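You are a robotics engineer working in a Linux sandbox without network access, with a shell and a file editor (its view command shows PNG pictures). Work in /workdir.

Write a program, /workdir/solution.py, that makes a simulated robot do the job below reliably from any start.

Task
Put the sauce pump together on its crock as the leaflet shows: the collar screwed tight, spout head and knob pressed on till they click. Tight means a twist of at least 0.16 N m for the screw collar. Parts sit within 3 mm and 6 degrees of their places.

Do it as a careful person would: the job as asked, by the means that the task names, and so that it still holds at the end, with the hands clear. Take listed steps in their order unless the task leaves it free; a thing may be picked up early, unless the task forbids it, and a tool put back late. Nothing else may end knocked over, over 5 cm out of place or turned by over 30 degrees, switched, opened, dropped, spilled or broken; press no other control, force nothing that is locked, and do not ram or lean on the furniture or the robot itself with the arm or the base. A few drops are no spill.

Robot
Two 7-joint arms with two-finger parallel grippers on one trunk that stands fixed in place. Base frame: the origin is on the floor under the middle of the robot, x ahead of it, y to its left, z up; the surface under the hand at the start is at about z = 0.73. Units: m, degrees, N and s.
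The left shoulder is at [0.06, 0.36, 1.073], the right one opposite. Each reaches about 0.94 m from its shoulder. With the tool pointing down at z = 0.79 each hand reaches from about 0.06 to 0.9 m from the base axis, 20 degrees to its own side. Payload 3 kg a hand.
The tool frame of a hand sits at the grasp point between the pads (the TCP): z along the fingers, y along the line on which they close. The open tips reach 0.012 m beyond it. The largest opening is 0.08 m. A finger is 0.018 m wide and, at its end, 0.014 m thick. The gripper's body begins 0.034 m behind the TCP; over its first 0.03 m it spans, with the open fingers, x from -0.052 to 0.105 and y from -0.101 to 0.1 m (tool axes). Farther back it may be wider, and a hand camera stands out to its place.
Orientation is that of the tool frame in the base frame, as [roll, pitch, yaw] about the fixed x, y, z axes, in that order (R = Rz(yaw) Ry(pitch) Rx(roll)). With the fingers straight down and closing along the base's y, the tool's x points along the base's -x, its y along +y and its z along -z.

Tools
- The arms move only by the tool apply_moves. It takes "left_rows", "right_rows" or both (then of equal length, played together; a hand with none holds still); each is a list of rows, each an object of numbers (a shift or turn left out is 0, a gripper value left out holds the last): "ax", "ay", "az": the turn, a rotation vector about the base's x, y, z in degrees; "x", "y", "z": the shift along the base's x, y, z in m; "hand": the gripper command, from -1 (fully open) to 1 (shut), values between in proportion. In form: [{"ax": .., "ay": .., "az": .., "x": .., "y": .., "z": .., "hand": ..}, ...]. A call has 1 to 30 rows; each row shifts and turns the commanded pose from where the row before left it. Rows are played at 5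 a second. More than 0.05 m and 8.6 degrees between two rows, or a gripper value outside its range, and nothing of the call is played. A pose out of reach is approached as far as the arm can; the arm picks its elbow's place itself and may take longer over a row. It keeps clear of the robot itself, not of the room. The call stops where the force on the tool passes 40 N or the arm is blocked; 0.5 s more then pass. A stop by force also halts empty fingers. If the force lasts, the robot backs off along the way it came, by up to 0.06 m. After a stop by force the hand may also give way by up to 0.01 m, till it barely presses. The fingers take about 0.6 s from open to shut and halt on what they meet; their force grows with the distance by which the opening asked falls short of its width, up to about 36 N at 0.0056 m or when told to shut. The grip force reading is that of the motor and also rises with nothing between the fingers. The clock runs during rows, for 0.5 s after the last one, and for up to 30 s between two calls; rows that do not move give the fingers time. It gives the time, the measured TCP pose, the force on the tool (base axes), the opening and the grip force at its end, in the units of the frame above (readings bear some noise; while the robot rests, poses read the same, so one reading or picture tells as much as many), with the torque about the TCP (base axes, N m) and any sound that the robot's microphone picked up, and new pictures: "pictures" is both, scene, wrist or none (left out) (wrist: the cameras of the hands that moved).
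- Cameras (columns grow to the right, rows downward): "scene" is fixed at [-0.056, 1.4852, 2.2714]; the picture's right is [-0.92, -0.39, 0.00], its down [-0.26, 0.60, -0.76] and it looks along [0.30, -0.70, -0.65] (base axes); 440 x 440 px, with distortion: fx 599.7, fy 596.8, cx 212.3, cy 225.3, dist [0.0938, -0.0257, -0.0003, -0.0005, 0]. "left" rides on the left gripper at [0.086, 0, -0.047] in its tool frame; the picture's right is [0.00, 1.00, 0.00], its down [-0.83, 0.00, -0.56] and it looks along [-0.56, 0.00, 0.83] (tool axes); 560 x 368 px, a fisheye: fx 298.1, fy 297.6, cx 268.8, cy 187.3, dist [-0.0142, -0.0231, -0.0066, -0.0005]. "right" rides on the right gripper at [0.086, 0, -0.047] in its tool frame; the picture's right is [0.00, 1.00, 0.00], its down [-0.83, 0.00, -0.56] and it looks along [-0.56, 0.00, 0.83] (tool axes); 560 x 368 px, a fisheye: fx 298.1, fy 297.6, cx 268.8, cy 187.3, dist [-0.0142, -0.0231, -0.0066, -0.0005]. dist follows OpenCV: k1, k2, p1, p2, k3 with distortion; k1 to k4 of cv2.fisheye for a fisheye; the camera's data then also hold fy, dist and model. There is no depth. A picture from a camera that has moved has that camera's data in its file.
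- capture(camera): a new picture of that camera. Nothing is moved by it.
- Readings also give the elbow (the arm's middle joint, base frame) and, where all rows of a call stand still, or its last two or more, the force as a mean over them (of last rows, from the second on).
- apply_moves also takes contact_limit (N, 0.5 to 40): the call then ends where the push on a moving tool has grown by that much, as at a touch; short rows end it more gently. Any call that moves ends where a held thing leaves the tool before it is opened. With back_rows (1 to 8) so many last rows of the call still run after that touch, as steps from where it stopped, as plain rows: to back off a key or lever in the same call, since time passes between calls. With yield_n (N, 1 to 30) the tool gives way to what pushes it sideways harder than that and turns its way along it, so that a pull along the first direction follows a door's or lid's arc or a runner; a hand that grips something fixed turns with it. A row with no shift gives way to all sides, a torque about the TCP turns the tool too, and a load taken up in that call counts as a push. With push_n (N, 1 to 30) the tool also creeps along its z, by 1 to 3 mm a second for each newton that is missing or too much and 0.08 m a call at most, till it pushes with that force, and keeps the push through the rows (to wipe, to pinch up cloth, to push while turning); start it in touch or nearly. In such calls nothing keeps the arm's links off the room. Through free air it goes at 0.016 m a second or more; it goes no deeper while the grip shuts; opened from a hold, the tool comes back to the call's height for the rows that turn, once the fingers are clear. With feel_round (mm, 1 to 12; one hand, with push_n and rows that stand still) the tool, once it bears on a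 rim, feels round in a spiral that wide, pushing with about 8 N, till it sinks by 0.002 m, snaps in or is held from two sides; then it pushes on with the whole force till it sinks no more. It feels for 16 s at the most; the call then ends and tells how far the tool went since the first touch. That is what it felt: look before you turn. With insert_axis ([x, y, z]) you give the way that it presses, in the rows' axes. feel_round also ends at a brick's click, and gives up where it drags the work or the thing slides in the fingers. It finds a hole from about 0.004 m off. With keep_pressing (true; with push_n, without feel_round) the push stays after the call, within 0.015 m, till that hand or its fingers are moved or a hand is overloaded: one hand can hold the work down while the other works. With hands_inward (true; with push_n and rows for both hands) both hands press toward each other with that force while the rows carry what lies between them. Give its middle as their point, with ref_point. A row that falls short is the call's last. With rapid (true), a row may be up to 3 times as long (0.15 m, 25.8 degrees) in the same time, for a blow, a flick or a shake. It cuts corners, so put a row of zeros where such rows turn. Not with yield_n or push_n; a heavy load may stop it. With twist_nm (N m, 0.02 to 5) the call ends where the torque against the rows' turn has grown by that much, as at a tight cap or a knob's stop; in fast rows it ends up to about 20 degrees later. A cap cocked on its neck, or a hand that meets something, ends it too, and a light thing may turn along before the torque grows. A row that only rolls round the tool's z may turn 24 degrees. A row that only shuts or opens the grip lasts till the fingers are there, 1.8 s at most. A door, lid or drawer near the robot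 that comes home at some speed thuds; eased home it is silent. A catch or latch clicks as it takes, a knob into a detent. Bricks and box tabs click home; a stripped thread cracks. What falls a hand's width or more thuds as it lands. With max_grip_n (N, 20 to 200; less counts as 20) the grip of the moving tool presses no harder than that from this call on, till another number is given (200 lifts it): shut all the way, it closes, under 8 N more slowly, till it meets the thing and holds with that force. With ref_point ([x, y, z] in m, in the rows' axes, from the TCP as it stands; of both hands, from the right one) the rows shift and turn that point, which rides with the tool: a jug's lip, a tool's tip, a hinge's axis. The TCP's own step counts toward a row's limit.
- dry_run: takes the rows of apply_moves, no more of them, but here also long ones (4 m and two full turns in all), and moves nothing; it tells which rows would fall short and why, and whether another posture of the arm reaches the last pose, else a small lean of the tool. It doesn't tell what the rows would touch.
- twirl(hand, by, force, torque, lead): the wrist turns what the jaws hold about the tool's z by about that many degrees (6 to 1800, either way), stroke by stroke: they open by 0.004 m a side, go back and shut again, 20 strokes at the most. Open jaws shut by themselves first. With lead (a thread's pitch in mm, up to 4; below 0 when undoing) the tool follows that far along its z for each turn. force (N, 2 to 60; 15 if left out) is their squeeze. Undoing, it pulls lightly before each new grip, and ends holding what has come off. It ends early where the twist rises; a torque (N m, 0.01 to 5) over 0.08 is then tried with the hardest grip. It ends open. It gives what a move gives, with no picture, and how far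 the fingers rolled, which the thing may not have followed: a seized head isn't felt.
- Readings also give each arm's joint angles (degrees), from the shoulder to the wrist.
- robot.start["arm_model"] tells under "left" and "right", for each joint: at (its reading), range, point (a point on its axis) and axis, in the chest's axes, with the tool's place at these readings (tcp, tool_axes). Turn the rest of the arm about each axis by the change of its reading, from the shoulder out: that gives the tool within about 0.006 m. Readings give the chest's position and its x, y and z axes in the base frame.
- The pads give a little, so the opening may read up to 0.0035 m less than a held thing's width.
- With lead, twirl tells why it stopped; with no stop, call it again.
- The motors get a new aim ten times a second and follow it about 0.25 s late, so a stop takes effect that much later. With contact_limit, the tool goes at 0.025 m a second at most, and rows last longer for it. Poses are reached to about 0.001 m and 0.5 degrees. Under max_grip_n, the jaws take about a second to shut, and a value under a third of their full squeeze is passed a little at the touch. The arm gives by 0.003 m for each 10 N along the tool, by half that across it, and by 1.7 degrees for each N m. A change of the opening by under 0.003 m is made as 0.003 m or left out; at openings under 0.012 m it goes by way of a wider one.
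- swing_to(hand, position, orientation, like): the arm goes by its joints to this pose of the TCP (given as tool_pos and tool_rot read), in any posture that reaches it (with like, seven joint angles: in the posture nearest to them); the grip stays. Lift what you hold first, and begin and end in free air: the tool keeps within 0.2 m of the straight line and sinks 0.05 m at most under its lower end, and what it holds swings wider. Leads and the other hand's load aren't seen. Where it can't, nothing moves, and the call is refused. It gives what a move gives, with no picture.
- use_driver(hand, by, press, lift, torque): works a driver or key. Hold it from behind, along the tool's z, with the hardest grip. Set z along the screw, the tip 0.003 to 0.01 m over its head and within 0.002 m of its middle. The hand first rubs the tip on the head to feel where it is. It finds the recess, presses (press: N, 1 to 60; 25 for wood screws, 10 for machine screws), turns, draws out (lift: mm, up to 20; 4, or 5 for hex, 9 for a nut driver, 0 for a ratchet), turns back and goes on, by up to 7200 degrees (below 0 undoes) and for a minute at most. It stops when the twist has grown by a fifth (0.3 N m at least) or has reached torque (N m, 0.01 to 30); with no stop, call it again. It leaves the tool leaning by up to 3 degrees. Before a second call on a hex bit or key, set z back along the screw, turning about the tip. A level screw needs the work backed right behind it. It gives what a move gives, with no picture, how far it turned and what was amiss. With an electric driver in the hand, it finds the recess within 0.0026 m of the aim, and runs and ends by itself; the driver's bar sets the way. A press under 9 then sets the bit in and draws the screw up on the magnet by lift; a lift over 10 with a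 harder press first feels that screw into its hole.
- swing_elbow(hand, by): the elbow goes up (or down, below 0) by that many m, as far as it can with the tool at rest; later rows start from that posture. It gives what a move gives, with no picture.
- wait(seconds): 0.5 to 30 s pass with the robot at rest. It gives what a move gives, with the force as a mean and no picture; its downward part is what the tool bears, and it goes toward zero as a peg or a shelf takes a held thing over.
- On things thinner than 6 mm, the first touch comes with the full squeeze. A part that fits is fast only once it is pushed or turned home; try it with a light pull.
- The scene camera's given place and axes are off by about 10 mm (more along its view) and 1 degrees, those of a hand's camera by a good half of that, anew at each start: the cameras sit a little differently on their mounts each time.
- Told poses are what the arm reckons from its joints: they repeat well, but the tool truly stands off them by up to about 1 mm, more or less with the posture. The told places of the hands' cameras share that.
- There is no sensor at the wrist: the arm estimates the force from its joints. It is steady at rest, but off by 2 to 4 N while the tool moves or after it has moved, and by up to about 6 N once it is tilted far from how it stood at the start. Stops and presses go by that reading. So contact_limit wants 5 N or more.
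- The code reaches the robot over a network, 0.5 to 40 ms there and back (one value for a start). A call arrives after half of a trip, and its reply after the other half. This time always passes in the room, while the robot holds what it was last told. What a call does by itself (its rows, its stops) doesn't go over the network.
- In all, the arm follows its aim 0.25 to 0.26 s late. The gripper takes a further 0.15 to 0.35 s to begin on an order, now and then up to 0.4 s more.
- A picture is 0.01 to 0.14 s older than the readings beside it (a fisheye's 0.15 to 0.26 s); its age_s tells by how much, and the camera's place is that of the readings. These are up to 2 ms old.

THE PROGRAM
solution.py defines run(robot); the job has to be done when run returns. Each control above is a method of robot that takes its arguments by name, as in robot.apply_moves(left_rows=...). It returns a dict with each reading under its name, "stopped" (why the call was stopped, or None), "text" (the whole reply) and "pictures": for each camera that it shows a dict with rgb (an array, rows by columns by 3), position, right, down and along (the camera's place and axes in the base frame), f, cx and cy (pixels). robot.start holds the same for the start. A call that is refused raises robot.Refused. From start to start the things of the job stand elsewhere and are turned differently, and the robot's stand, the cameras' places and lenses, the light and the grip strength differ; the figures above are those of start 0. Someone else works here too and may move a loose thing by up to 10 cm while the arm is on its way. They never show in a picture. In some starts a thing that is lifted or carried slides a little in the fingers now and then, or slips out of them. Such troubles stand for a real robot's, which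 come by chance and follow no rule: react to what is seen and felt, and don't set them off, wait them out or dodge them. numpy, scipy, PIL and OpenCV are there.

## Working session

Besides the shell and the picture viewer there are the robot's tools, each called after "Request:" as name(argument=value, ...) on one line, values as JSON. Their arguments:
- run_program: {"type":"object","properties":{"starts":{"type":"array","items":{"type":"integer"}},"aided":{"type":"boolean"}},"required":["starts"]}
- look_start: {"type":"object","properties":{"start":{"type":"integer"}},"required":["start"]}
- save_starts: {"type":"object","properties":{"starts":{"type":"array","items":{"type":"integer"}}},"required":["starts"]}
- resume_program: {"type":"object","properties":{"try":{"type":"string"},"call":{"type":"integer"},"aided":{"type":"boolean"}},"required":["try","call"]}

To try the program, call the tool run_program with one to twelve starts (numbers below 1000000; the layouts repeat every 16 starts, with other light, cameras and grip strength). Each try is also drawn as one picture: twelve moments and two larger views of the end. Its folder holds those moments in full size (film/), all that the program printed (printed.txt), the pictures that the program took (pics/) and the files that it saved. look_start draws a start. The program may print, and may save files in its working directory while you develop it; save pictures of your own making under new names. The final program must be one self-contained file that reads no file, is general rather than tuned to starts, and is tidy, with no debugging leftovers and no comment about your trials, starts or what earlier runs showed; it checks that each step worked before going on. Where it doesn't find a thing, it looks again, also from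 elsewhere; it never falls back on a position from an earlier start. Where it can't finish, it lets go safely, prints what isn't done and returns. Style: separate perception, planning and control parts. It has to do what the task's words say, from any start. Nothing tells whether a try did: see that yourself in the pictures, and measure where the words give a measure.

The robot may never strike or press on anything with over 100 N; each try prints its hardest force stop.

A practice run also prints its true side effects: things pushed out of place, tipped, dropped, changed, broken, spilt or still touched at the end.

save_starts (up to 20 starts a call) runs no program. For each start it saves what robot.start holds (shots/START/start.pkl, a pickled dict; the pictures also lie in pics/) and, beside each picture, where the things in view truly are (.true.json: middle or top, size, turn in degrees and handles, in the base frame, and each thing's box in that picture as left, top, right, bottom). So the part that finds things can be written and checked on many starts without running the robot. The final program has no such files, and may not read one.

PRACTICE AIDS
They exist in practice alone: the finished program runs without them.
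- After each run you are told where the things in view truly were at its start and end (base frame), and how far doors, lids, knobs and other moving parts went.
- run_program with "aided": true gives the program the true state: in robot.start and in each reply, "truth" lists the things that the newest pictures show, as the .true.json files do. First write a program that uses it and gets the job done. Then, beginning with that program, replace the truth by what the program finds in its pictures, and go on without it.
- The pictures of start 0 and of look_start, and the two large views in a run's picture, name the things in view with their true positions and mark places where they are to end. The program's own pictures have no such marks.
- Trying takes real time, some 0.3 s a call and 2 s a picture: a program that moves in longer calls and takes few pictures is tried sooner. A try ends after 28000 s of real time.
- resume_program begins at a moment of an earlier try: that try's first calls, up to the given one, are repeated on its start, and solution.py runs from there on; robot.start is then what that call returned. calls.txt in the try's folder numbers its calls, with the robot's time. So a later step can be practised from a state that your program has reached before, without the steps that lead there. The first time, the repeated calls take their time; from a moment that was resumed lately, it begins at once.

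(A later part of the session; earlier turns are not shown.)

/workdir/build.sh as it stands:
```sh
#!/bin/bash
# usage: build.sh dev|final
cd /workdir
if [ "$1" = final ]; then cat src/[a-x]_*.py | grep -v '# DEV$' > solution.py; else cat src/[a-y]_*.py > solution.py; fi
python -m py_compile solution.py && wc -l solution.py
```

```bash
cd /workdir; ls runs/048_start3005 runs/048_start3005/film | head -40; grep -n "play" src/b_shapes.py; sed -n '/^CROCK/,/^SHAPES/p' src/b_shapes.py; cat dev/offs.py
```

```text
runs/048_start3005:
calls.txt
film
film.png
pics
printed.txt
solution.py

runs/048_start3005/film:
00_0s.png
01_30s.png
02_88s.png
03_112s.png
04_141s.png
05_178s.png
06_221s.png
07_276s.png
08_344s.png
09_424s.png
10_532s.png
11_645s.png
14:    play: float = 0.001     # how far off the middle of the part below it can sit in the pump
118:                          (0.043, 0.0455, 0.0, 0.0082)), shade=-0.5, play=0.0017)
125:                                  (0.0, 0.0044, 0.076, 0.088)), shade=-0.3, play=0.0014, leans=(76, 86, 96, 106))
127:               shade=-1.2, play=0.0007, leans=(90, 180))
CROCK = Shape("crock", tubes=((0.047, 0.053, 0.008, 0.105), (0.0, 0.053, 0.0045, 0.008)), tint=(0.08, 0.35))
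LID = Shape("lid", tubes=((0.017, 0.0538, 0.0082, 0.0092), (0.017, 0.020, 0.0092, 0.0275),
                          (0.043, 0.0455, 0.0, 0.0082)), shade=-0.5, play=0.0017)
BARREL = Shape("barrel", tubes=((0.0136, 0.016, 0.001, 0.1118), (0.0136, 0.0195, 0.1118, 0.113),
                                (0.0136, 0.016, 0.113, 0.127)),
               tint=(-0.04, 0.20), shade=-0.25, leans=(68, 78, 88, 98, 108))
BALL = Shape("ball", dome=(0.009, 0.009, 0.009))
SPRING = Shape("spring", tubes=((0.0108, 0.0125, 0.0, 0.060),), shade=-0.15, leans=(70, 80, 90))
PLUNGER = Shape("plunger", tubes=((0.0, 0.0125, 0.0015, 0.015), (0.0, 0.006, 0.015, 0.076),
                                  (0.0, 0.0044, 0.076, 0.088)), shade=-0.3, play=0.0014, leans=(76, 86, 96, 106))
COLLAR = Shape("collar", tubes=((0.021, 0.0247, 0.0013, 0.033), (0.0063, 0.0247, 0.033, 0.0348)),
               shade=-1.2, play=0.0007, leans=(90, 180))
HEAD = Shape("spout head", tubes=((0.005, 0.017, 0.0, 0.010), (0.0, 0.017, 0.010, 0.026), (0.0, 0.0045, 0.026, 0.034)),
             spout=((0.004, (0.019, 0.0, 0.0192), (0.072, 0.0, 0.0192)),
                    (0.004, (0.0725, 0.0, 0.0175), (0.078, 0.0, 0.0085))), shade=0.2, leans=(90, 147))
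KNOB = Shape("knob", tubes=((0.005, 0.0195, 0.0, 0.008), (0.0, 0.0195, 0.008, 0.014)), dome=(0.0195, 0.014, 0.006),
             tint=(0.15, 0.80), shade=-0.6, leans=(90, 180))
SHAPES = (COLLAR, KNOB, BARREL, LID, HEAD, PLUNGER, SPRING, BALL)    # the most distinct first
import sys,pickle,glob,numpy as np,collections
D=collections.defaultdict(list)
for d in sorted(glob.glob('runs/03*_start*')+glob.glob('runs/04*_start*')+glob.glob('runs/02[6-9]_start*')):
    try:
        if 'put together' not in open(d+'/printed.txt').read(): continue
        f=open(d+'/truths.pkl','rb')
    except FileNotFoundError: continue
    T={}; rel={}
    while True:
        try: n,r=pickle.load(f)
        except EOFError: break
        N={t['name']:t for t in r.get('truth') or []}; T.update(N)
        if 'sauce crock' in N and 'push knob' in T and T['push knob']['centre'][2]>.94 and np.hypot(*np.subtract(T['push knob']['centre'],N['sauce crock']['centre'])[:2])<.005:
            for k,t in N.items(): rel[k]=np.subtract(t['centre'],N['sauce crock']['centre'])[:2]*1000
    for k in ('crock lid','pump barrel','valve ball','pump spring','pump plunger','screw collar','push knob'):
        if k in rel: D[k].append(rel[k])
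for k,v in D.items():
    v=np.array(v); print(k,len(v),'rms %.2f'%np.sqrt((v**2).sum(1).mean()-1/3),sorted(collections.Counter(np.hypot(*v.T).round(1)).items()))
```

View /workdir/runs/048_start3004/film.png

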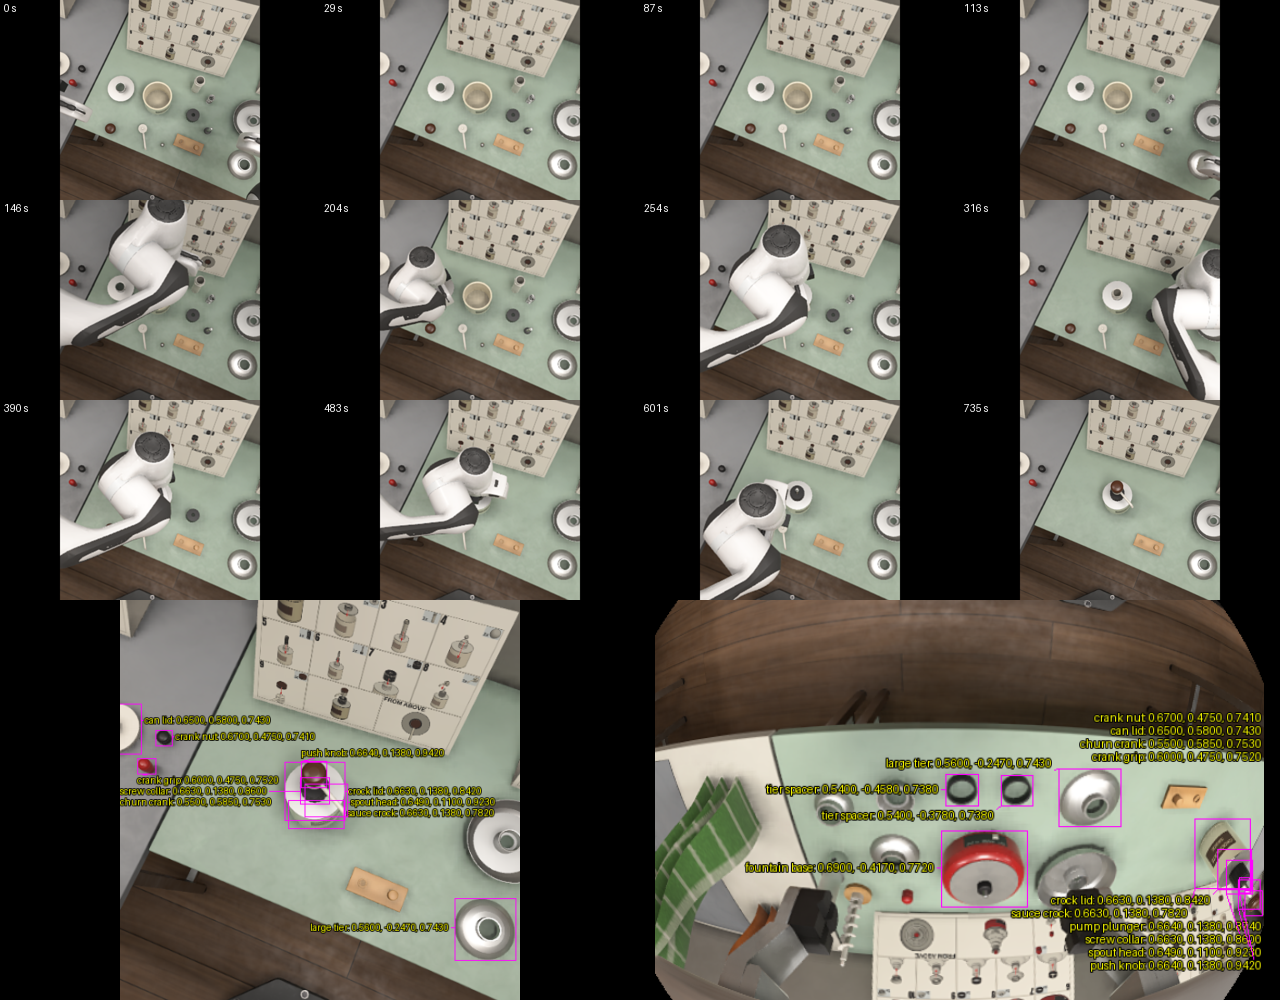

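```bash
cd /workdir; python dev/offs.py; cmp solution.py dev/final_v2.py && echo same
```

```text
crock lid 36 rms 0.87 [(np.float64(0.0), 8), (np.float64(1.0), 20), (np.float64(1.4), 7), (np.float64(2.2), 1)]
pump barrel 29 rms 1.04 [(np.float64(0.0), 7), (np.float64(1.0), 14), (np.float64(1.4), 4), (np.float64(2.0), 1), (np.float64(2.2), 3)]
pump plunger 36 rms 1.12 [(np.float64(0.0), 4), (np.float64(1.0), 20), (np.float64(1.4), 7), (np.float64(2.0), 2), (np.float64(2.2), 3)]
screw collar 36 rms 0.87 [(np.float64(0.0), 8), (np.float64(1.0), 20), (np.float64(1.4), 7), (np.float64(2.2), 1)]
push knob 36 rms 1.13 [(np.float64(0.0), 3), (np.float64(1.0), 22), (np.float64(1.4), 6), (np.float64(2.0), 1), (np.float64(2.2), 4)]
valve ball 23 rms 0.89 [(np.float64(0.0), 6), (np.float64(1.0), 13), (np.float64(1.4), 2), (np.float64(2.0), 1), (np.float64(2.2), 1)]
pump spring 23 rms 1.22 [(np.float64(0.0), 3), (np.float64(1.0), 12), (np.float64(1.4), 4), (np.float64(2.0), 1), (np.float64(2.2), 2), (np.float64(2.8), 1)]
same
```

Request:
run_program(starts=[3012,3013,3014,3015,3016,3017,3018,3019,3020,3021,3022,3023], aided=false)

```text
start 3012: the program ran to its end; ended at 698 s after 405 calls; force stops 1, the hardest at 40 N; side effects: none; picture: runs/049_start3012/film.png
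truly, at the start (base frame, m): sauce crock middle [0.771, 0.05, 0.782], turned -94.0 degrees; crock lid middle [0.738, 0.22, 0.744], turned 179.0 degrees; pump barrel middle [0.627, 0.016, 0.794], turned -49.0 degrees; valve ball middle [0.547, 0.209, 0.739], turned 166.0 degrees; pump spring middle [0.673, 0.085, 0.76], turned -51.0 degrees; pump plunger middle [0.601, 0.087, 0.774], turned 45.0 degrees; screw collar middle [0.607, 0.254, 0.747], turned 103.0 degrees; spout head middle [0.766, -0.087, 0.747], turned -59.0 degrees; push knob middle [0.639, 0.324, 0.74], turned 13.0 degrees; small parts board middle [0.6, -0.087, 0.742], turned -90.0 degrees; large tier middle [0.61, -0.297, 0.743], turned -90.0 degrees; crank grip middle [0.65, 0.425, 0.752], turned -90.0 degrees; fountain basin middle [0.78, -0.282, 0.745], turned -90.0 degrees; crank nut middle [0.72, 0.425, 0.741], turned -90.0 degrees
truly, at the end (base frame, m): sauce crock middle [0.773, 0.048, 0.782], turned -99.0 degrees; crock lid middle [0.773, 0.048, 0.842], turned 160.0 degrees; pump plunger middle [0.772, 0.048, 0.874], turned 7.0 degrees; screw collar middle [0.773, 0.048, 0.859], turned 80.0 degrees; spout head middle [0.741, 0.053, 0.923], turned -99.0 degrees; push knob middle [0.772, 0.048, 0.942], turned -116.0 degrees; tier spacer middle [0.59, -0.507, 0.738], turned -90.0 degrees; tier spacer middle [0.59, -0.427, 0.738], turned -90.0 degrees; churn crank middle [0.6, 0.535, 0.753], turned -90.0 degrees; crank grip middle [0.65, 0.425, 0.752], turned -90.0 degrees; large tier middle [0.61, -0.297, 0.743], turned -90.0 degrees
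Setback: the collar isn't where it was
The pump is put together.

start 3013: the program ran to its end; ended at 602 s after 371 calls; force stops 0; side effects: none; picture: runs/049_start3013/film.png
truly, at the start (base frame, m): sauce crock middle [0.742, -0.022, 0.782], turned 8.0 degrees; crock lid middle [0.737, 0.139, 0.744], turned -42.0 degrees; pump barrel middle [0.518, -0.06, 0.794], turned -3.0 degrees; valve ball middle [0.489, -0.157, 0.739], turned 159.0 degrees; pump spring middle [0.519, 0.057, 0.76], turned 143.0 degrees; pump plunger middle [0.776, -0.164, 0.774], turned -110.0 degrees; screw collar middle [0.619, 0.15, 0.747], turned -92.0 degrees; spout head middle [0.607, -0.035, 0.747], turned -98.0 degrees; push knob middle [0.502, 0.144, 0.74], turned -43.0 degrees; crank grip middle [0.6, 0.325, 0.752], turned -90.0 degrees; crank nut middle [0.67, 0.325, 0.741], turned -90.0 degrees; churn crank middle [0.55, 0.435, 0.753], turned -90.0 degrees; small parts board middle [0.55, -0.187, 0.742], turned -90.0 degrees; can lid middle [0.65, 0.43, 0.743], turned -90.0 degrees; fountain basin middle [0.73, -0.382, 0.745], turned -90.0 degrees; large tier middle [0.56, -0.397, 0.743], turned -90.0 degrees
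truly, at the end (base frame, m): sauce crock middle [0.745, -0.019, 0.782], turned 4.0 degrees; crock lid middle [0.745, -0.019, 0.842], turned -53.0 degrees; pump barrel middle [0.746, -0.019, 0.809], turned -17.0 degrees; valve ball middle [0.746, -0.019, 0.758], turned -150.0 degrees; pump spring middle [0.746, -0.019, 0.8], turned 113.0 degrees; pump plunger middle [0.746, -0.019, 0.874], turned -127.0 degrees; screw collar middle [0.745, -0.019, 0.86], turned -101.0 degrees; spout head middle [0.748, -0.051, 0.924], turned 4.0 degrees; push knob middle [0.746, -0.019, 0.942], turned -49.0 degrees; tier spacer middle [0.54, -0.527, 0.738], turned -90.0 degrees; churn crank middle [0.55, 0.435, 0.753], turned -90.0 degrees; large tier middle [0.56, -0.397, 0.743], turned -90.0 degrees; tier spacer middle [0.54, -0.607, 0.738], turned -90.0 degrees; crank grip middle [0.6, 0.325, 0.752], turned -90.0 degrees; can lid middle [0.65, 0.43, 0.743], turned -90.0 degrees; churn bridge middle [0.65, 0.54, 0.737], turned 0.0 degrees
The pump is put together.

start 3014: the program ran to its end; ended at 682 s after 388 calls; force stops 0; side effects: none; picture: runs/049_start3014/film.png
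truly, at the start (base frame, m): sauce crock middle [0.686, 0.118, 0.782], turned -87.0 degrees; crock lid middle [0.744, 0.286, 0.744], turned 138.0 degrees; pump barrel middle [0.78, -0.005, 0.794], turned 28.0 degrees; valve ball middle [0.723, -0.085, 0.739], turned 23.0 degrees; pump spring middle [0.795, 0.091, 0.76], turned -124.0 degrees; pump plunger middle [0.79, 0.157, 0.774], turned 131.0 degrees; screw collar middle [0.606, 0.29, 0.747], turned 75.0 degrees; spout head middle [0.578, 0.166, 0.747], turned 178.0 degrees; push knob middle [0.51, 0.197, 0.74], turned 64.0 degrees; small parts board middle [0.55, -0.038, 0.742], turned -90.0 degrees; large tier middle [0.56, -0.247, 0.743], turned -90.0 degrees; crank grip middle [0.6, 0.475, 0.752], turned -90.0 degrees; fountain basin middle [0.73, -0.233, 0.745], turned -90.0 degrees; crank nut middle [0.67, 0.475, 0.741], turned -90.0 degrees; tier spacer middle [0.54, -0.378, 0.738], turned -90.0 degrees
truly, at the end (base frame, m): sauce crock middle [0.685, 0.113, 0.782], turned -97.0 degrees; crock lid middle [0.684, 0.114, 0.842], turned 101.0 degrees; pump plunger middle [0.683, 0.114, 0.874], turned 11.0 degrees; screw collar middle [0.684, 0.114, 0.859], turned 29.0 degrees; spout head middle [0.651, 0.117, 0.924], turned -97.0 degrees; push knob middle [0.683, 0.114, 0.942], turned 73.0 degrees; tier spacer middle [0.54, -0.458, 0.738], turned -90.0 degrees; tier spacer middle [0.54, -0.378, 0.738], turned -90.0 degrees; crank grip middle [0.6, 0.475, 0.752], turned -90.0 degrees; can lid middle [0.65, 0.58, 0.743], turned -90.0 degrees; crank nut middle [0.67, 0.475, 0.741], turned -90.0 degrees; large tier middle [0.56, -0.247, 0.743], turned -90.0 degrees
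The pump is put together.

start 3015: the program ran to its end; ended at 642 s after 379 calls; force stops 0; side effects: none; picture: runs/049_start3015/film.png
truly, at the start (base frame, m): sauce crock middle [0.621, 0.119, 0.782], turned -14.0 degrees; crock lid middle [0.767, 0.311, 0.744], turned 73.0 degrees; pump barrel middle [0.752, 0.195, 0.794], turned 21.0 degrees; valve ball middle [0.757, -0.14, 0.739], turned -127.0 degrees; pump spring middle [0.485, -0.112, 0.76], turned 1.0 degrees; pump plunger middle [0.583, 0.014, 0.774], turned -102.0 degrees; screw collar middle [0.491, 0.201, 0.747], turned 6.0 degrees; spout head middle [0.723, -0.01, 0.747], turned 55.0 degrees; push knob middle [0.639, 0.241, 0.74], turned -94.0 degrees; small parts board middle [0.55, -0.088, 0.742], turned -90.0 degrees; crank grip middle [0.6, 0.425, 0.752], turned -90.0 degrees; large tier middle [0.56, -0.297, 0.743], turned -90.0 degrees; churn crank middle [0.55, 0.535, 0.753], turned -90.0 degrees; crank nut middle [0.67, 0.425, 0.741], turned -90.0 degrees; can lid middle [0.65, 0.53, 0.743], turned -90.0 degrees; fountain basin middle [0.73, -0.283, 0.745], turned -90.0 degrees
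truly, at the end (base frame, m): sauce crock middle [0.622, 0.119, 0.782], turned -15.0 degrees; crock lid middle [0.621, 0.119, 0.842], turned -44.0 degrees; pump plunger middle [0.621, 0.119, 0.874], turned 152.0 degrees; screw collar middle [0.621, 0.119, 0.859], turned -10.0 degrees; spout head middle [0.613, 0.088, 0.923], turned -15.0 degrees; push knob middle [0.621, 0.119, 0.942], turned -116.0 degrees; tier spacer middle [0.54, -0.508, 0.738], turned -90.0 degrees; tier spacer middle [0.54, -0.428, 0.738], turned -90.0 degrees; churn crank middle [0.55, 0.535, 0.753], turned -90.0 degrees; crank grip middle [0.6, 0.425, 0.752], turned -90.0 degrees; large tier middle [0.56, -0.297, 0.743], turned -90.0 degrees; can lid middle [0.65, 0.53, 0.743], turned -90.0 degrees; fountain base middle [0.69, -0.467, 0.772], turned -90.0 degrees; crank nut middle [0.67, 0.425, 0.741], turned -90.0 degrees
The pump is put together.

start 3016: the program ran to its end; ended at 608 s after 375 calls; force stops 0; side effects: none; picture: runs/049_start3016/film.png
truly, at the start (base frame, m): sauce crock middle [0.656, -0.032, 0.782], turned -140.0 degrees; crock lid middle [0.728, 0.134, 0.744], turned 148.0 degrees; pump barrel middle [0.79, -0.136, 0.794], turned 163.0 degrees; valve ball middle [0.532, -0.081, 0.739], turned 30.0 degrees; pump spring middle [0.605, 0.169, 0.76], turned 44.0 degrees; pump plunger middle [0.512, -0.005, 0.774], turned 42.0 degrees; screw collar middle [0.579, 0.094, 0.747], turned -85.0 degrees; spout head middle [0.684, -0.222, 0.747], turned 143.0 degrees; push knob middle [0.494, 0.183, 0.74], turned -172.0 degrees; small parts board middle [0.55, -0.187, 0.742], turned -90.0 degrees; crank grip middle [0.6, 0.325, 0.752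], turned -90.0 degrees; crank nut middle [0.67, 0.325, 0.741], turned -90.0 degrees; large tier middle [0.56, -0.397, 0.743], turned -90.0 degrees; churn crank middle [0.55, 0.435, 0.753], turned -90.0 degrees; can lid middle [0.65, 0.43, 0.743], turned -90.0 degrees; fountain basin middle [0.73, -0.382, 0.745], turned -90.0 degrees
truly, at the end (base frame, m): sauce crock middle [0.661, -0.029, 0.782], turned -147.0 degrees; crock lid middle [0.661, -0.031, 0.842], turned 121.0 degrees; pump plunger middle [0.661, -0.031, 0.874], turned -4.0 degrees; screw collar middle [0.661, -0.031, 0.86], turned -100.0 degrees; spout head middle [0.644, -0.004, 0.923], turned -148.0 degrees; push knob middle [0.661, -0.031, 0.942], turned 71.0 degrees; tier spacer middle [0.54, -0.527, 0.738], turned -90.0 degrees; churn crank middle [0.55, 0.435, 0.753], turned -90.0 degrees; large tier middle [0.56, -0.397, 0.743], turned -90.0 degrees; tier spacer middle [0.54, -0.607, 0.738], turned -90.0 degrees; crank grip middle [0.6, 0.325, 0.752], turned -90.0 degrees; can lid middle [0.65, 0.43, 0.743], turned -90.0 degrees; churn bridge middle [0.65, 0.54, 0.737], turned 0.0 degrees
The pump is put together.

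start 3017: the program ran to its end; ended at 1035 s after 547 calls; force stops 0; side effects: none; picture: runs/049_start3017/film.png
truly, at the start (base frame, m): sauce crock middle [0.596, -0.046, 0.782], turned 99.0 degrees; crock lid middle [0.641, 0.145, 0.744], turned -7.0 degrees; pump barrel middle [0.664, -0.256, 0.794], turned -133.0 degrees; valve ball middle [0.573, -0.297, 0.739], turned 53.0 degrees; pump spring middle [0.697, -0.196, 0.76], turned -57.0 degrees; pump plunger middle [0.77, -0.2, 0.774], turned -57.0 degrees; screw collar middle [0.708, 0.002, 0.747], turned 175.0 degrees; spout head middle [0.775, -0.107, 0.747], turned 82.0 degrees; push knob middle [0.528, 0.164, 0.74], turned -75.0 degrees; large tier middle [0.56, -0.397, 0.743], turned -90.0 degrees; crank grip middle [0.6, 0.325, 0.752], turned -90.0 degrees; crank nut middle [0.67, 0.325, 0.741], turned -90.0 degrees; fountain basin middle [0.73, -0.382, 0.745], turned -90.0 degrees; small parts board middle [0.55, -0.187, 0.742], turned -90.0 degrees; tier spacer middle [0.54, -0.527, 0.738], turned -90.0 degrees; fountain base middle [0.69, -0.567, 0.772], turned -90.0 degrees
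truly, at the end (base frame, m): sauce crock middle [0.596, -0.048, 0.782], turned 97.0 degrees; crock lid middle [0.595, -0.049, 0.842], turned -23.0 degrees; pump plunger middle [0.596, -0.049, 0.874], turned -126.0 degrees; screw collar middle [0.595, -0.049, 0.86], turned -154.0 degrees; spout head middle [0.628, -0.045, 0.923], turned 97.0 degrees; push knob middle [0.596, -0.049, 0.942], turned -124.0 degrees; tier spacer middle [0.54, -0.527, 0.738], turned -90.0 degrees; churn crank middle [0.55, 0.435, 0.753], turned -90.0 degrees; large tier middle [0.56, -0.397, 0.743], turned -90.0 degrees; tier spacer middle [0.54, -0.607, 0.738], turned -90.0 degrees; crank grip middle [0.6, 0.325, 0.752], turned -90.0 degrees; can lid middle [0.65, 0.43, 0.743], turned -90.0 degrees; churn bridge middle [0.65, 0.54, 0.737], turned 0.0 degrees
Setback: the lid slipped out of the fingers
Setback: the lid slipped out of the fingers
Setback: the collar slipped out of the fingers
The pump is put together.

start 3018: the program ran to its end; ended at 807 s after 474 calls; force stops 0; side effects: none; picture: runs/049_start3018/film.png
truly, at the start (base frame, m): sauce crock middle [0.552, -0.03, 0.782], turned -97.0 degrees; crock lid middle [0.662, 0.128, 0.744], turned 80.0 degrees; pump barrel middle [0.696, -0.212, 0.794], turned 116.0 degrees; valve ball middle [0.673, -0.053, 0.739], turned -161.0 degrees; pump spring middle [0.755, -0.109, 0.76], turned 95.0 degrees; pump plunger middle [0.754, -0.19, 0.774], turned -170.0 degrees; screw collar middle [0.536, 0.15, 0.747], turned 61.0 degrees; spout head middle [0.763, 0.008, 0.747], turned 175.0 degrees; push knob middle [0.521, 0.08, 0.74], turned -180.0 degrees; small parts board middle [0.55,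 -0.188, 0.742], turned -90.0 degrees; crank grip middle [0.6, 0.325, 0.752], turned -90.0 degrees; large tier middle [0.56, -0.397, 0.743], turned -90.0 degrees; crank nut middle [0.67, 0.325, 0.741], turned -90.0 degrees; fountain basin middle [0.73, -0.383, 0.745], turned -90.0 degrees; tier spacer middle [0.54, -0.528, 0.738], turned -90.0 degrees; can lid middle [0.65, 0.43, 0.743], turned -90.0 degrees
truly, at the end (base frame, m): sauce crock middle [0.552, -0.03, 0.782], turned -98.0 degrees; crock lid middle [0.552, -0.031, 0.842], turned 74.0 degrees; pump plunger middle [0.552, -0.031, 0.874], turned -160.0 degrees; screw collar middle [0.552, -0.031, 0.859], turned 44.0 degrees; spout head middle [0.52, -0.026, 0.923], turned -98.0 degrees; push knob middle [0.552, -0.031, 0.942], turned -144.0 degrees; tier spacer middle [0.54, -0.528, 0.738], turned -90.0 degrees; churn crank middle [0.55, 0.435, 0.753], turned -90.0 degrees; large tier middle [0.56, -0.397, 0.743], turned -90.0 degrees; tier spacer middle [0.54, -0.608, 0.738], turned -90.0 degrees; crank grip middle [0.6, 0.325, 0.752], turned -90.0 degrees; can lid middle [0.65, 0.43, 0.743], turned -90.0 degrees; churn bridge middle [0.65, 0.54, 0.737], turned 0.0 degrees
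Setback: the barrel slipped out of the fingers
The pump is put together.

start 3019: the program ran to its end; ended at 879 s after 468 calls; force stops 0; side effects: none; picture: runs/049_start3019/film.png
truly, at the start (base frame, m): sauce crock middle [0.534, 0.07, 0.782], turned 82.0 degrees; crock lid middle [0.754, 0.132, 0.744], turned 101.0 degrees; pump barrel middle [0.774, -0.108, 0.794], turned 67.0 degrees; valve ball middle [0.715, -0.003, 0.739], turned -176.0 degrees; pump spring middle [0.612, -0.053, 0.76], turned 31.0 degrees; pump plunger middle [0.589, -0.307, 0.774], turned -49.0 degrees; screw collar middle [0.633, -0.149, 0.747], turned -6.0 degrees; spout head middle [0.507, -0.064, 0.747], turned -168.0 degrees; push knob middle [0.629, 0.19, 0.74], turned -43.0 degrees; crank grip middle [0.6, 0.325, 0.752], turned -90.0 degrees; crank nut middle [0.67, 0.325, 0.741], turned -90.0 degrees; can lid middle [0.65, 0.43, 0.743], turned -90.0 degrees; churn crank middle [0.55, 0.435, 0.753], turned -90.0 degrees; large tier middle [0.56, -0.397, 0.743], turned -90.0 degrees; churn bridge middle [0.65, 0.54, 0.737], turned 0.0 degrees; small parts board middle [0.55, -0.187, 0.742], turned -90.0 degrees
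truly, at the end (base frame, m): sauce crock middle [0.534, 0.071, 0.782], turned 81.0 degrees; crock lid middle [0.534, 0.072, 0.842], turned 81.0 degrees; pump plunger middle [0.534, 0.072, 0.874], turned -38.0 degrees; screw collar middle [0.534, 0.072, 0.86], turned 62.0 degrees; spout head middle [0.566, 0.067, 0.923], turned 80.0 degrees; push knob middle [0.534, 0.072, 0.942], turned -167.0 degrees; tier spacer middle [0.54, -0.527, 0.738], turned -90.0 degrees; churn crank middle [0.55, 0.435, 0.753], turned -90.0 degrees; large tier middle [0.56, -0.397, 0.743], turned -90.0 degrees; tier spacer middle [0.54, -0.607, 0.738], turned -90.0 degrees; crank grip middle [0.6, 0.325, 0.752], turned -90.0 degrees; can lid middle [0.65, 0.43, 0.743], turned -90.0 degrees; churn bridge middle [0.65, 0.54, 0.737], turned 0.0 degrees
Setback: the lid slipped out of the fingers
Setback: the collar isn't where it was
The pump is put together.

start 3020: the program ran to its end; ended at 626 s after 374 calls; force stops 0; side effects: none; picture: runs/049_start3020/film.png
truly, at the start (base frame, m): sauce crock middle [0.662, 0.138, 0.782], turned -27.0 degrees; crock lid middle [0.655, 0.295, 0.744], turned 105.0 degrees; pump barrel middle [0.767, 0.016, 0.794], turned -104.0 degrees; valve ball middle [0.51, 0.055, 0.739], turned -91.0 degrees; pump spring middle [0.743, -0.051, 0.76], turned -133.0 degrees; pump plunger middle [0.627, -0.085, 0.774], turned -87.0 degrees; screw collar middle [0.659, -0.011, 0.747], turned -36.0 degrees; spout head middle [0.51, 0.131, 0.747], turned -59.0 degrees; push knob middle [0.491, 0.266, 0.74], turned -36.0 degrees; small parts board middle [0.55, -0.037, 0.742], turned -90.0 degrees; large tier middle [0.56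, -0.247, 0.743], turned -90.0 degrees; fountain basin middle [0.73, -0.232, 0.745], turned -90.0 degrees; tier spacer middle [0.54, -0.377, 0.738], turned -90.0 degrees; crank grip middle [0.6, 0.475, 0.752], turned -90.0 degrees; fountain base middle [0.69, -0.417, 0.772], turned -90.0 degrees; crank nut middle [0.67, 0.475, 0.741], turned -90.0 degrees
truly, at the end (base frame, m): sauce crock middle [0.662, 0.138, 0.782], turned -29.0 degrees; crock lid middle [0.661, 0.138, 0.842], turned 85.0 degrees; pump plunger middle [0.661, 0.138, 0.874], turned -111.0 degrees; screw collar middle [0.661, 0.138, 0.859], turned -40.0 degrees; spout head middle [0.646, 0.109, 0.923], turned -29.0 degrees; push knob middle [0.661, 0.138, 0.942], turned -90.0 degrees; tier spacer middle [0.54, -0.457, 0.738], turned -90.0 degrees; tier spacer middle [0.54, -0.377, 0.738], turned -90.0 degrees; crank grip middle [0.6, 0.475, 0.752], turned -90.0 degrees; churn crank middle [0.55, 0.585, 0.753], turned -90.0 degrees; crank nut middle [0.67, 0.475, 0.741], turned -90.0 degrees; can lid middle [0.65, 0.58, 0.743], turned -90.0 degrees; large tier middle [0.56, -0.247, 0.743], turned -90.0 degrees
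The pump is put together.

start 3021: the program ran to its end; ended at 784 s after 439 calls; force stops 0; side effects: none; picture: runs/049_start3021/film.png
truly, at the start (base frame, m): sauce crock middle [0.598, 0.127, 0.782], turned 6.0 degrees; crock lid middle [0.686, 0.277, 0.744], turned 46.0 degrees; pump barrel middle [0.697, 0.107, 0.794], turned 103.0 degrees; valve ball middle [0.61, -0.098, 0.739], turned 149.0 degrees; pump spring middle [0.613, 0.012, 0.76], turned 21.0 degrees; pump plunger middle [0.754, -0.075, 0.774], turned -152.0 degrees; screw collar middle [0.541, 0.319, 0.747], turned -1.0 degrees; spout head middle [0.73, -0.017, 0.747], turned 85.0 degrees; push knob middle [0.538, 0.238, 0.74], turned 116.0 degrees; small parts board middle [0.55, -0.037, 0.742], turned -90.0 degrees; large tier middle [0.56, -0.247, 0.743], turned -90.0 degrees; crank grip middle [0.6, 0.475, 0.752], turned -90.0 degrees; fountain basin middle [0.73, -0.232, 0.745], turned -90.0 degrees; churn crank middle [0.55, 0.585, 0.753], turned -90.0 degrees; crank nut middle [0.67, 0.475, 0.741], turned -90.0 degrees; can lid middle [0.65, 0.58, 0.743], turned -90.0 degrees
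truly, at the end (base frame, m): sauce crock middle [0.597, 0.122, 0.782], turned 2.0 degrees; crock lid middle [0.597, 0.121, 0.842], turned 8.0 degrees; pump plunger middle [0.597, 0.121, 0.874], turned -169.0 degrees; screw collar middle [0.597, 0.121, 0.859], turned -40.0 degrees; spout head middle [0.598, 0.089, 0.923], turned 1.0 degrees; push knob middle [0.597, 0.121, 0.942], turned 106.0 degrees; tier spacer middle [0.54, -0.457, 0.738], turned -90.0 degrees; tier spacer middle [0.54, -0.377, 0.738], turned -90.0 degrees; crank grip middle [0.6, 0.475, 0.752], turned -90.0 degrees; churn crank middle [0.55, 0.585, 0.753], turned -90.0 degrees; can lid middle [0.65, 0.58, 0.743], turned -90.0 degrees; crank nut middle [0.67, 0.475, 0.741], turned -90.0 degrees; large tier middle [0.56, -0.247, 0.743], turned -90.0 degrees
Setback: the lid isn't where it was
The pump is put together.

start 3022: the program ran to its end; ended at 889 s after 431 calls; force stops 0; side effects: none; picture: runs/049_start3022/film.png
truly, at the start (base frame, m): sauce crock middle [0.702, 0.1, 0.782], turned -93.0 degrees; crock lid middle [0.785, 0.265, 0.744], turned -49.0 degrees; pump barrel middle [0.537, -0.107, 0.794], turned -67.0 degrees; valve ball middle [0.553, 0.267, 0.739], turned 91.0 degrees; pump spring middle [0.763, -0.002, 0.76], turned -119.0 degrees; pump plunger middle [0.727, -0.087, 0.774], turned -138.0 degrees; screw collar middle [0.635, 0.211, 0.747], turned -22.0 degrees; spout head middle [0.809, 0.118, 0.747], turned -171.0 degrees; push knob middle [0.61, 0.292, 0.74], turned -21.0 degrees; large tier middle [0.61, -0.247, 0.743], turned -90.0 degrees; fountain basin middle [0.78, -0.233, 0.745], turned -90.0 degrees; crank grip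 middle [0.65, 0.475, 0.752], turned -90.0 degrees; tier spacer middle [0.59, -0.378, 0.738], turned -90.0 degrees; fountain base middle [0.74, -0.417, 0.772], turned -90.0 degrees; small parts board middle [0.6, -0.038, 0.742], turned -90.0 degrees; crank nut middle [0.72, 0.475, 0.741], turned -90.0 degrees
truly, at the end (base frame, m): sauce crock middle [0.703, 0.1, 0.782], turned -94.0 degrees; crock lid middle [0.704, 0.101, 0.842], turned -71.0 degrees; pump plunger middle [0.704, 0.101, 0.874], turned 169.0 degrees; screw collar middle [0.704, 0.101, 0.86], turned -26.0 degrees; spout head middle [0.809, 0.118, 0.747], turned -171.0 degrees; push knob middle [0.61, 0.292, 0.74], turned -21.0 degrees; tier spacer middle [0.59, -0.458, 0.738], turned -90.0 degrees; tier spacer middle [0.59, -0.378, 0.738], turned -90.0 degrees; churn crank middle [0.6, 0.585, 0.753], turned -90.0 degrees; crank grip middle [0.65, 0.475, 0.752], turned -90.0 degrees
Setback: there is no clear way to take the spout head
Setback: there is no clear way to take the spout head
Setback: there is no clear way to take the spout head
Setback: there is no clear way to take the spout head
Setback: there is no clear way to take the spout head
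Not done: spout head, knob

start 3023: the program ran to its end; ended at 664 s after 397 calls; force stops 0; side effects: none; picture: runs/049_start3023/film.png
truly, at the start (base frame, m): sauce crock middle [0.721, -0.011, 0.782], turned -62.0 degrees; crock lid middle [0.727, 0.157, 0.744], turned -103.0 degrees; pump barrel middle [0.735, -0.213, 0.794], turned -124.0 degrees; valve ball middle [0.643, -0.127, 0.739], turned -86.0 degrees; pump spring middle [0.6, 0.07, 0.76], turned -64.0 degrees; pump plunger middle [0.838, -0.267, 0.774], turned 19.0 degrees; screw collar middle [0.501, -0.037, 0.747], turned 77.0 degrees; spout head middle [0.739, -0.142, 0.747], turned -77.0 degrees; push knob middle [0.613, 0.132, 0.74], turned -43.0 degrees; crank grip middle [0.6, 0.325, 0.752], turned -90.0 degrees; crank nut middle [0.67, 0.325, 0.741], turned -90.0 degrees; churn crank middle [0.55, 0.435, 0.753], turned -90.0 degrees; small parts board middle [0.55, -0.187, 0.742], turned -90.0 degrees; can lid middle [0.65, 0.43, 0.743], turned -90.0 degrees; large tier middle [0.56, -0.397, 0.743], turned -90.0 degrees; churn bridge middle [0.65, 0.54, 0.737], turned 0.0 degrees
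truly, at the end (base frame, m): sauce crock middle [0.722, -0.011, 0.782], turned -64.0 degrees; crock lid middle [0.721, -0.011, 0.842], turned -120.0 degrees; pump plunger middle [0.721, -0.011, 0.874], turned -135.0 degrees; screw collar middle [0.721, -0.011, 0.859], turned 66.0 degrees; spout head middle [0.693, -0.026, 0.924], turned -62.0 degrees; push knob middle [0.721, -0.011, 0.942], turned -56.0 degrees; tier spacer middle [0.54, -0.527, 0.738], turned -90.0 degrees; churn crank middle [0.55, 0.435, 0.753], turned -90.0 degrees; large tier middle [0.56, -0.397, 0.743], turned -90.0 degrees; tier spacer middle [0.54, -0.607, 0.738], turned -90.0 degrees; crank grip middle [0.6, 0.325, 0.752], turned -90.0 degrees; can lid middle [0.65, 0.43, 0.743], turned -90.0 degrees; churn bridge middle [0.65, 0.54, 0.737], turned 0.0 degrees
The pump is put together.
```

```bash
cd /workdir; grep -n -i -E "stop|force" runs/049_start3012/calls.txt | head -5 | cut -c1-300; sed -n 1,3p runs/049_start3012/calls.txt | cut -c1-200; wc -l runs/049_start3022/calls.txt; sed -n 20,60p runs/049_start3022/calls.txt | cut -c1-120; ./build.sh dev
```

```text
1 1.2 s apply_moves
2 4.4 s apply_moves
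3 5.7 s apply_moves
431 runs/049_start3022/calls.txt
20 39.4 s apply_moves
21 40.3 s apply_moves
22 42.7 s apply_moves
23 43.6 s apply_moves
24 48.5 s apply_moves
25 49.5 s apply_moves
26 52.0 s apply_moves
27 53.0 s apply_moves
28 87.0 s apply_moves
29 87.0 s dry_run
30 87.1 s dry_run
31 91.2 s apply_moves
32 92.9 s apply_moves
33 95.9 s apply_moves
34 97.8 s apply_moves
35 98.7 s apply_moves
36 100.5 s apply_moves
37 102.0 s apply_moves
38 102.7 s apply_moves
39 104.3 s apply_moves
40 105.2 s apply_moves
41 106.5 s apply_moves
42 107.9 s apply_moves
43 109.7 s apply_moves
44 110.6 s apply_moves
45 112.6 s apply_moves
46 113.5 s apply_moves
47 115.3 s apply_moves
48 116.2 s apply_moves
49 117.9 s apply_moves
50 119.5 s apply_moves
51 120.6 s apply_moves
52 121.3 s apply_moves
53 122.7 s apply_moves
54 123.6 s apply_moves
55 124.2 s dry_run
56 124.2 s dry_run
57 126.8 s apply_moves
58 127.7 s apply_moves
59 130.9 s apply_moves
60 131.6 s apply_moves
2147 solution.py
```

View /workdir/runs/049_start3022/film.png

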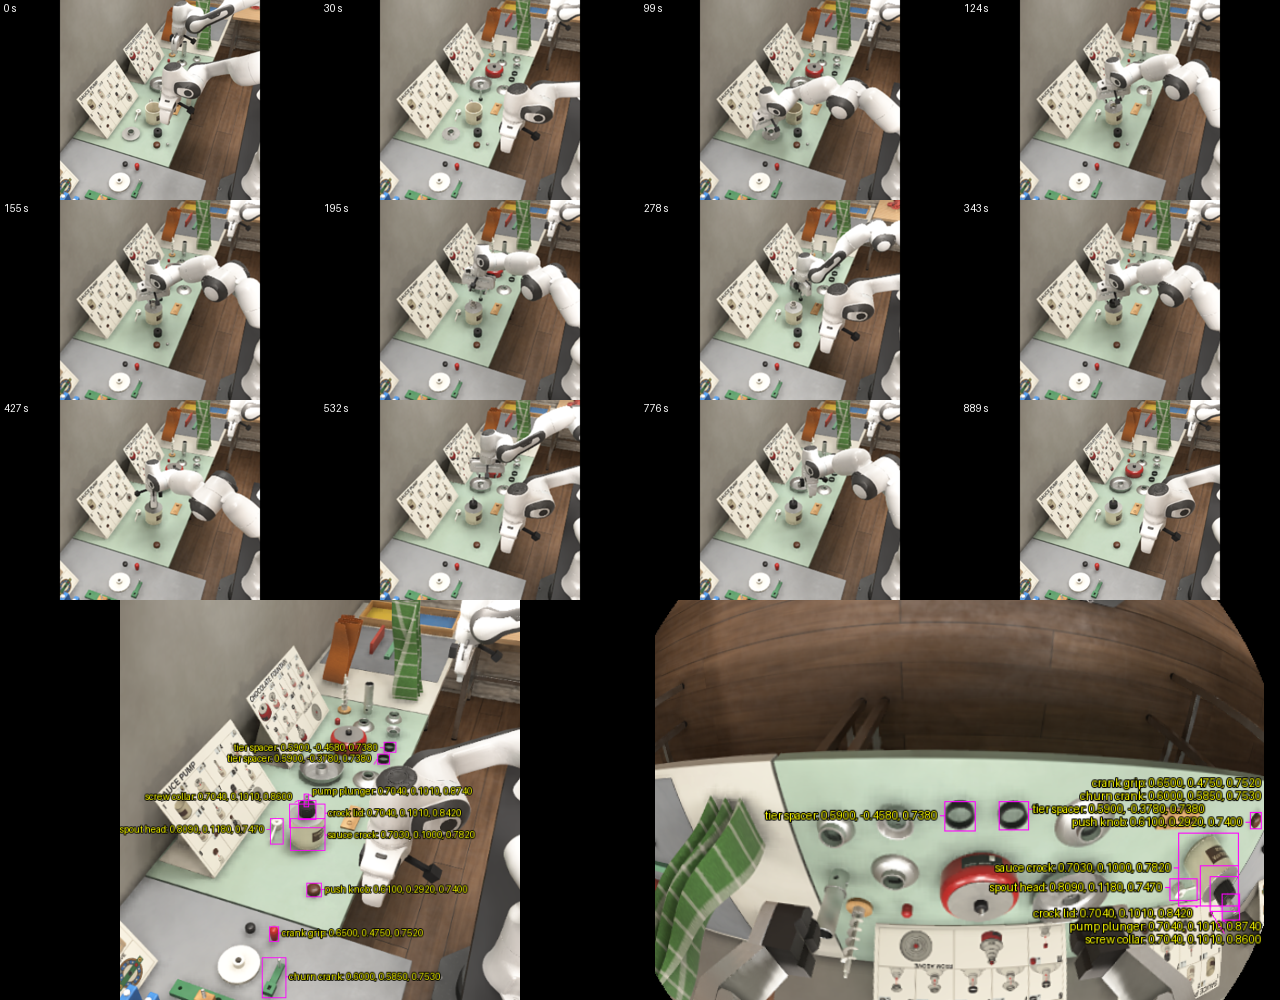

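Request:
run_program(starts=[3022,3012], aided=true)

```text
start 3022: the program ran to its end; ended at 782 s after 451 calls; force stops 0; side effects: none; picture: runs/050_start3022/film.png
truly, at the start (base frame, m): sauce crock middle [0.702, 0.1, 0.782], turned -93.0 degrees; crock lid middle [0.785, 0.265, 0.744], turned -49.0 degrees; pump barrel middle [0.537, -0.107, 0.794], turned -67.0 degrees; valve ball middle [0.553, 0.267, 0.739], turned 91.0 degrees; pump spring middle [0.763, -0.002, 0.76], turned -119.0 degrees; pump plunger middle [0.727, -0.087, 0.774], turned -138.0 degrees; screw collar middle [0.635, 0.211, 0.747], turned -22.0 degrees; spout head middle [0.809, 0.118, 0.747], turned -171.0 degrees; push knob middle [0.61, 0.292, 0.74], turned -21.0 degrees; large tier middle [0.61, -0.247, 0.743], turned -90.0 degrees; fountain basin middle [0.78, -0.233, 0.745], turned -90.0 degrees; crank grip middle [0.65, 0.475, 0.752], turned -90.0 degrees; tier spacer middle [0.59, -0.378, 0.738], turned -90.0 degrees; fountain base middle [0.74, -0.417, 0.772], turned -90.0 degrees; small parts board middle [0.6, -0.038, 0.742], turned -90.0 degrees; crank nut middle [0.72, 0.475, 0.741], turned -90.0 degrees
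truly, at the end (base frame, m): sauce crock middle [0.704, 0.099, 0.782], turned -95.0 degrees; crock lid middle [0.703, 0.1, 0.842], turned -77.0 degrees; pump plunger middle [0.703, 0.1, 0.874], turned 163.0 degrees; screw collar middle [0.703, 0.1, 0.859], turned -47.0 degrees; spout head middle [0.671, 0.103, 0.924], turned -95.0 degrees; push knob middle [0.703, 0.1, 0.942], turned -8.0 degrees; tier spacer middle [0.59, -0.458, 0.738], turned -90.0 degrees; tier spacer middle [0.59, -0.378, 0.738], turned -90.0 degrees; churn crank middle [0.6, 0.585, 0.753], turned -90.0 degrees; crank grip middle [0.65, 0.475, 0.752], turned -90.0 degrees
Setback: the lid slipped out of the fingers
The pump is put together.

start 3012: the program ran to its end; ended at 613 s after 375 calls; force stops 0; side effects: none; picture: runs/050_start3012/film.png
truly, at the start (base frame, m): sauce crock middle [0.771, 0.05, 0.782], turned -94.0 degrees; crock lid middle [0.738, 0.22, 0.744], turned 179.0 degrees; pump barrel middle [0.627, 0.016, 0.794], turned -49.0 degrees; valve ball middle [0.547, 0.209, 0.739], turned 166.0 degrees; pump spring middle [0.673, 0.085, 0.76], turned -51.0 degrees; pump plunger middle [0.601, 0.087, 0.774], turned 45.0 degrees; screw collar middle [0.607, 0.254, 0.747], turned 103.0 degrees; spout head middle [0.766, -0.087, 0.747], turned -59.0 degrees; push knob middle [0.639, 0.324, 0.74], turned 13.0 degrees; small parts board middle [0.6, -0.087, 0.742], turned -90.0 degrees; large tier middle [0.61, -0.297, 0.743], turned -90.0 degrees; crank grip middle [0.65, 0.425, 0.752], turned -90.0 degrees; fountain basin middle [0.78, -0.282, 0.745], turned -90.0 degrees; crank nut middle [0.72, 0.425, 0.741], turned -90.0 degrees
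truly, at the end (base frame, m): sauce crock middle [0.773, 0.048, 0.782], turned -97.0 degrees; crock lid middle [0.774, 0.048, 0.842], turned 164.0 degrees; pump plunger middle [0.773, 0.048, 0.874], turned -52.0 degrees; screw collar middle [0.774, 0.048, 0.86], turned 104.0 degrees; spout head middle [0.741, 0.053, 0.923], turned -100.0 degrees; push knob middle [0.773, 0.048, 0.942], turned -119.0 degrees; tier spacer middle [0.59, -0.507, 0.738], turned -90.0 degrees; tier spacer middle [0.59, -0.427, 0.738], turned -90.0 degrees; churn crank middle [0.6, 0.535, 0.753], turned -90.0 degrees; crank grip middle [0.65, 0.425, 0.752], turned -90.0 degrees; large tier middle [0.61, -0.297, 0.743], turned -90.0 degrees
The pump is put together.
```

```bash
cd /workdir; grep -E "hardship|^room|TAKE|UNREACH|SETBACK|survey|put down" runs/050_start3022/trace.txt | cut -c1-200; for d in runs/0[34]*_start*; do s=${d##*start}; if [ $((s%16)) = 14 ] && [ -f $d/trace.txt ]; then echo $d; grep -E "hardship|^room|TAKE spout" $d/trace.txt | cut -c1-200; fi; done; ls runs/049_start3022/pics | head -40 | tr '\n' ' '; cat runs/049_start3022/pics/002_*.json 2>/dev/null | head -c 900
```

```text
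   survey crock err [ 0.7  1.2 -0.3]  #27
   survey collar err [ 0.3  0.7 -0.2]  #27
   survey knob err [0.8 1.  0. ]  #27
   survey barrel err [-0.2  0.4  0.1]  #27
   survey lid err [0.4 0.8 0.1]  #27
   survey spout  err [ 1.5  1.2 -0.1] spin -0.2 #27
   survey plunge err [ 0.3 -0.1 -0. ]  #27
   survey spring err [ 0.7 -0.3 -0.4]  #27
   survey ball err [ 0.7  0.9 -0. ]  #27
hardship [4, 4, 4, 16, 11, 4, 118, 5]
TAKE lid left -38 0 4 None
SETBACK the lid slipped out of the fingers 
   survey crock err [ 0.7  1.1 -0.3]  #72
   survey collar err [ 0.3  0.7 -0.1]  #72
   survey knob err [ 0.8  1.  -0. ]  #72
   survey barrel err [-0.3  0.3  0.1]  #72
   survey spout  err [ 1.3  1.3 -0. ] spin -0.1 #72
   survey plunge err [ 0.2 -0.2  0. ]  #72
   survey spring err [ 0.8 -0.3 -0. ]  #72
   survey ball err [ 0.5  0.7 -0. ]  #72
   survey lid err [0.4 1.2 0.1]  #72
TAKE lid left -38 0 0 None
TAKE barrel left -75 0 0 None
TAKE ball left -21 0 0 None
TAKE spring right 91 -10 16 None
TAKE spout head left -150 5 117 [0.58 0.14 0.73]
     put down spout  err [0.8 0.4 0.2] spin 1.2 #202
TAKE plunger right 50 -5 11 None
TAKE collar left -36 0 0 None
TAKE spout head left -63 0 8 None
TAKE knob left -38 0 1 None
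runs/030_start126
hardship [4, 4, 4, 16, 10, 4, 110, 5]
TAKE spout head left -150 5 120 [0.58 0.1  0.73]
TAKE spout head left 35 0 3 None
runs/031_start126
runs/035_start206
hardship [4, 4, 4, 16, 10, 4, 120, 5]
room ('left', Pose(pos=array([0.73836148, 0.1343378 , 0.82897198]), yaw=np.float64(-47.034346051949356), tilt=0), array([-0.018     ,  0.03117691,  0.        ])) 48.611055170969514
TAKE spout head left 18 -10 51 [ 7.00000000e-01 -1.11022302e-16  7.30000000e-01]
TAKE spout head left -36 5 6 None
runs/038_start302
hardship [4, 4, 4, 16, 10, 4, 121, 5]
room ('left', Pose(pos=array([0.73863487, 0.13471289, 0.8286131 ]), yaw=np.float64(-46.99836101657105), tilt=0), array([-0.018     ,  0.03117691,  0.        ])) 51.013805313984996
TAKE spout head left 18 -10 51 [ 7.00000000e-01 -1.11022302e-16  7.30000000e-01]
TAKE spout head left -42 0 4 None
000_left.json 000_left.png 000_right.json 000_right.png 000_scene.json 000_scene.png 005_left.json 005_left.png 007_left.json 007_left.png 010_left.json 010_left.png 012_left.json 012_left.png 015_left.json 015_left.png 017_left.json 017_left.png 021_right.json 021_right.png 024_right.json 024_right.png 026_right.json 026_right.png 029_right.json 029_right.png 032_right.json 032_right.png 034_right.json 034_right.png 040_left.json 040_left.png 044_left.json 044_left.png 051_left.json 051_left.png 055_left.json 055_left.png 058_left.json 058_left.png 
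```

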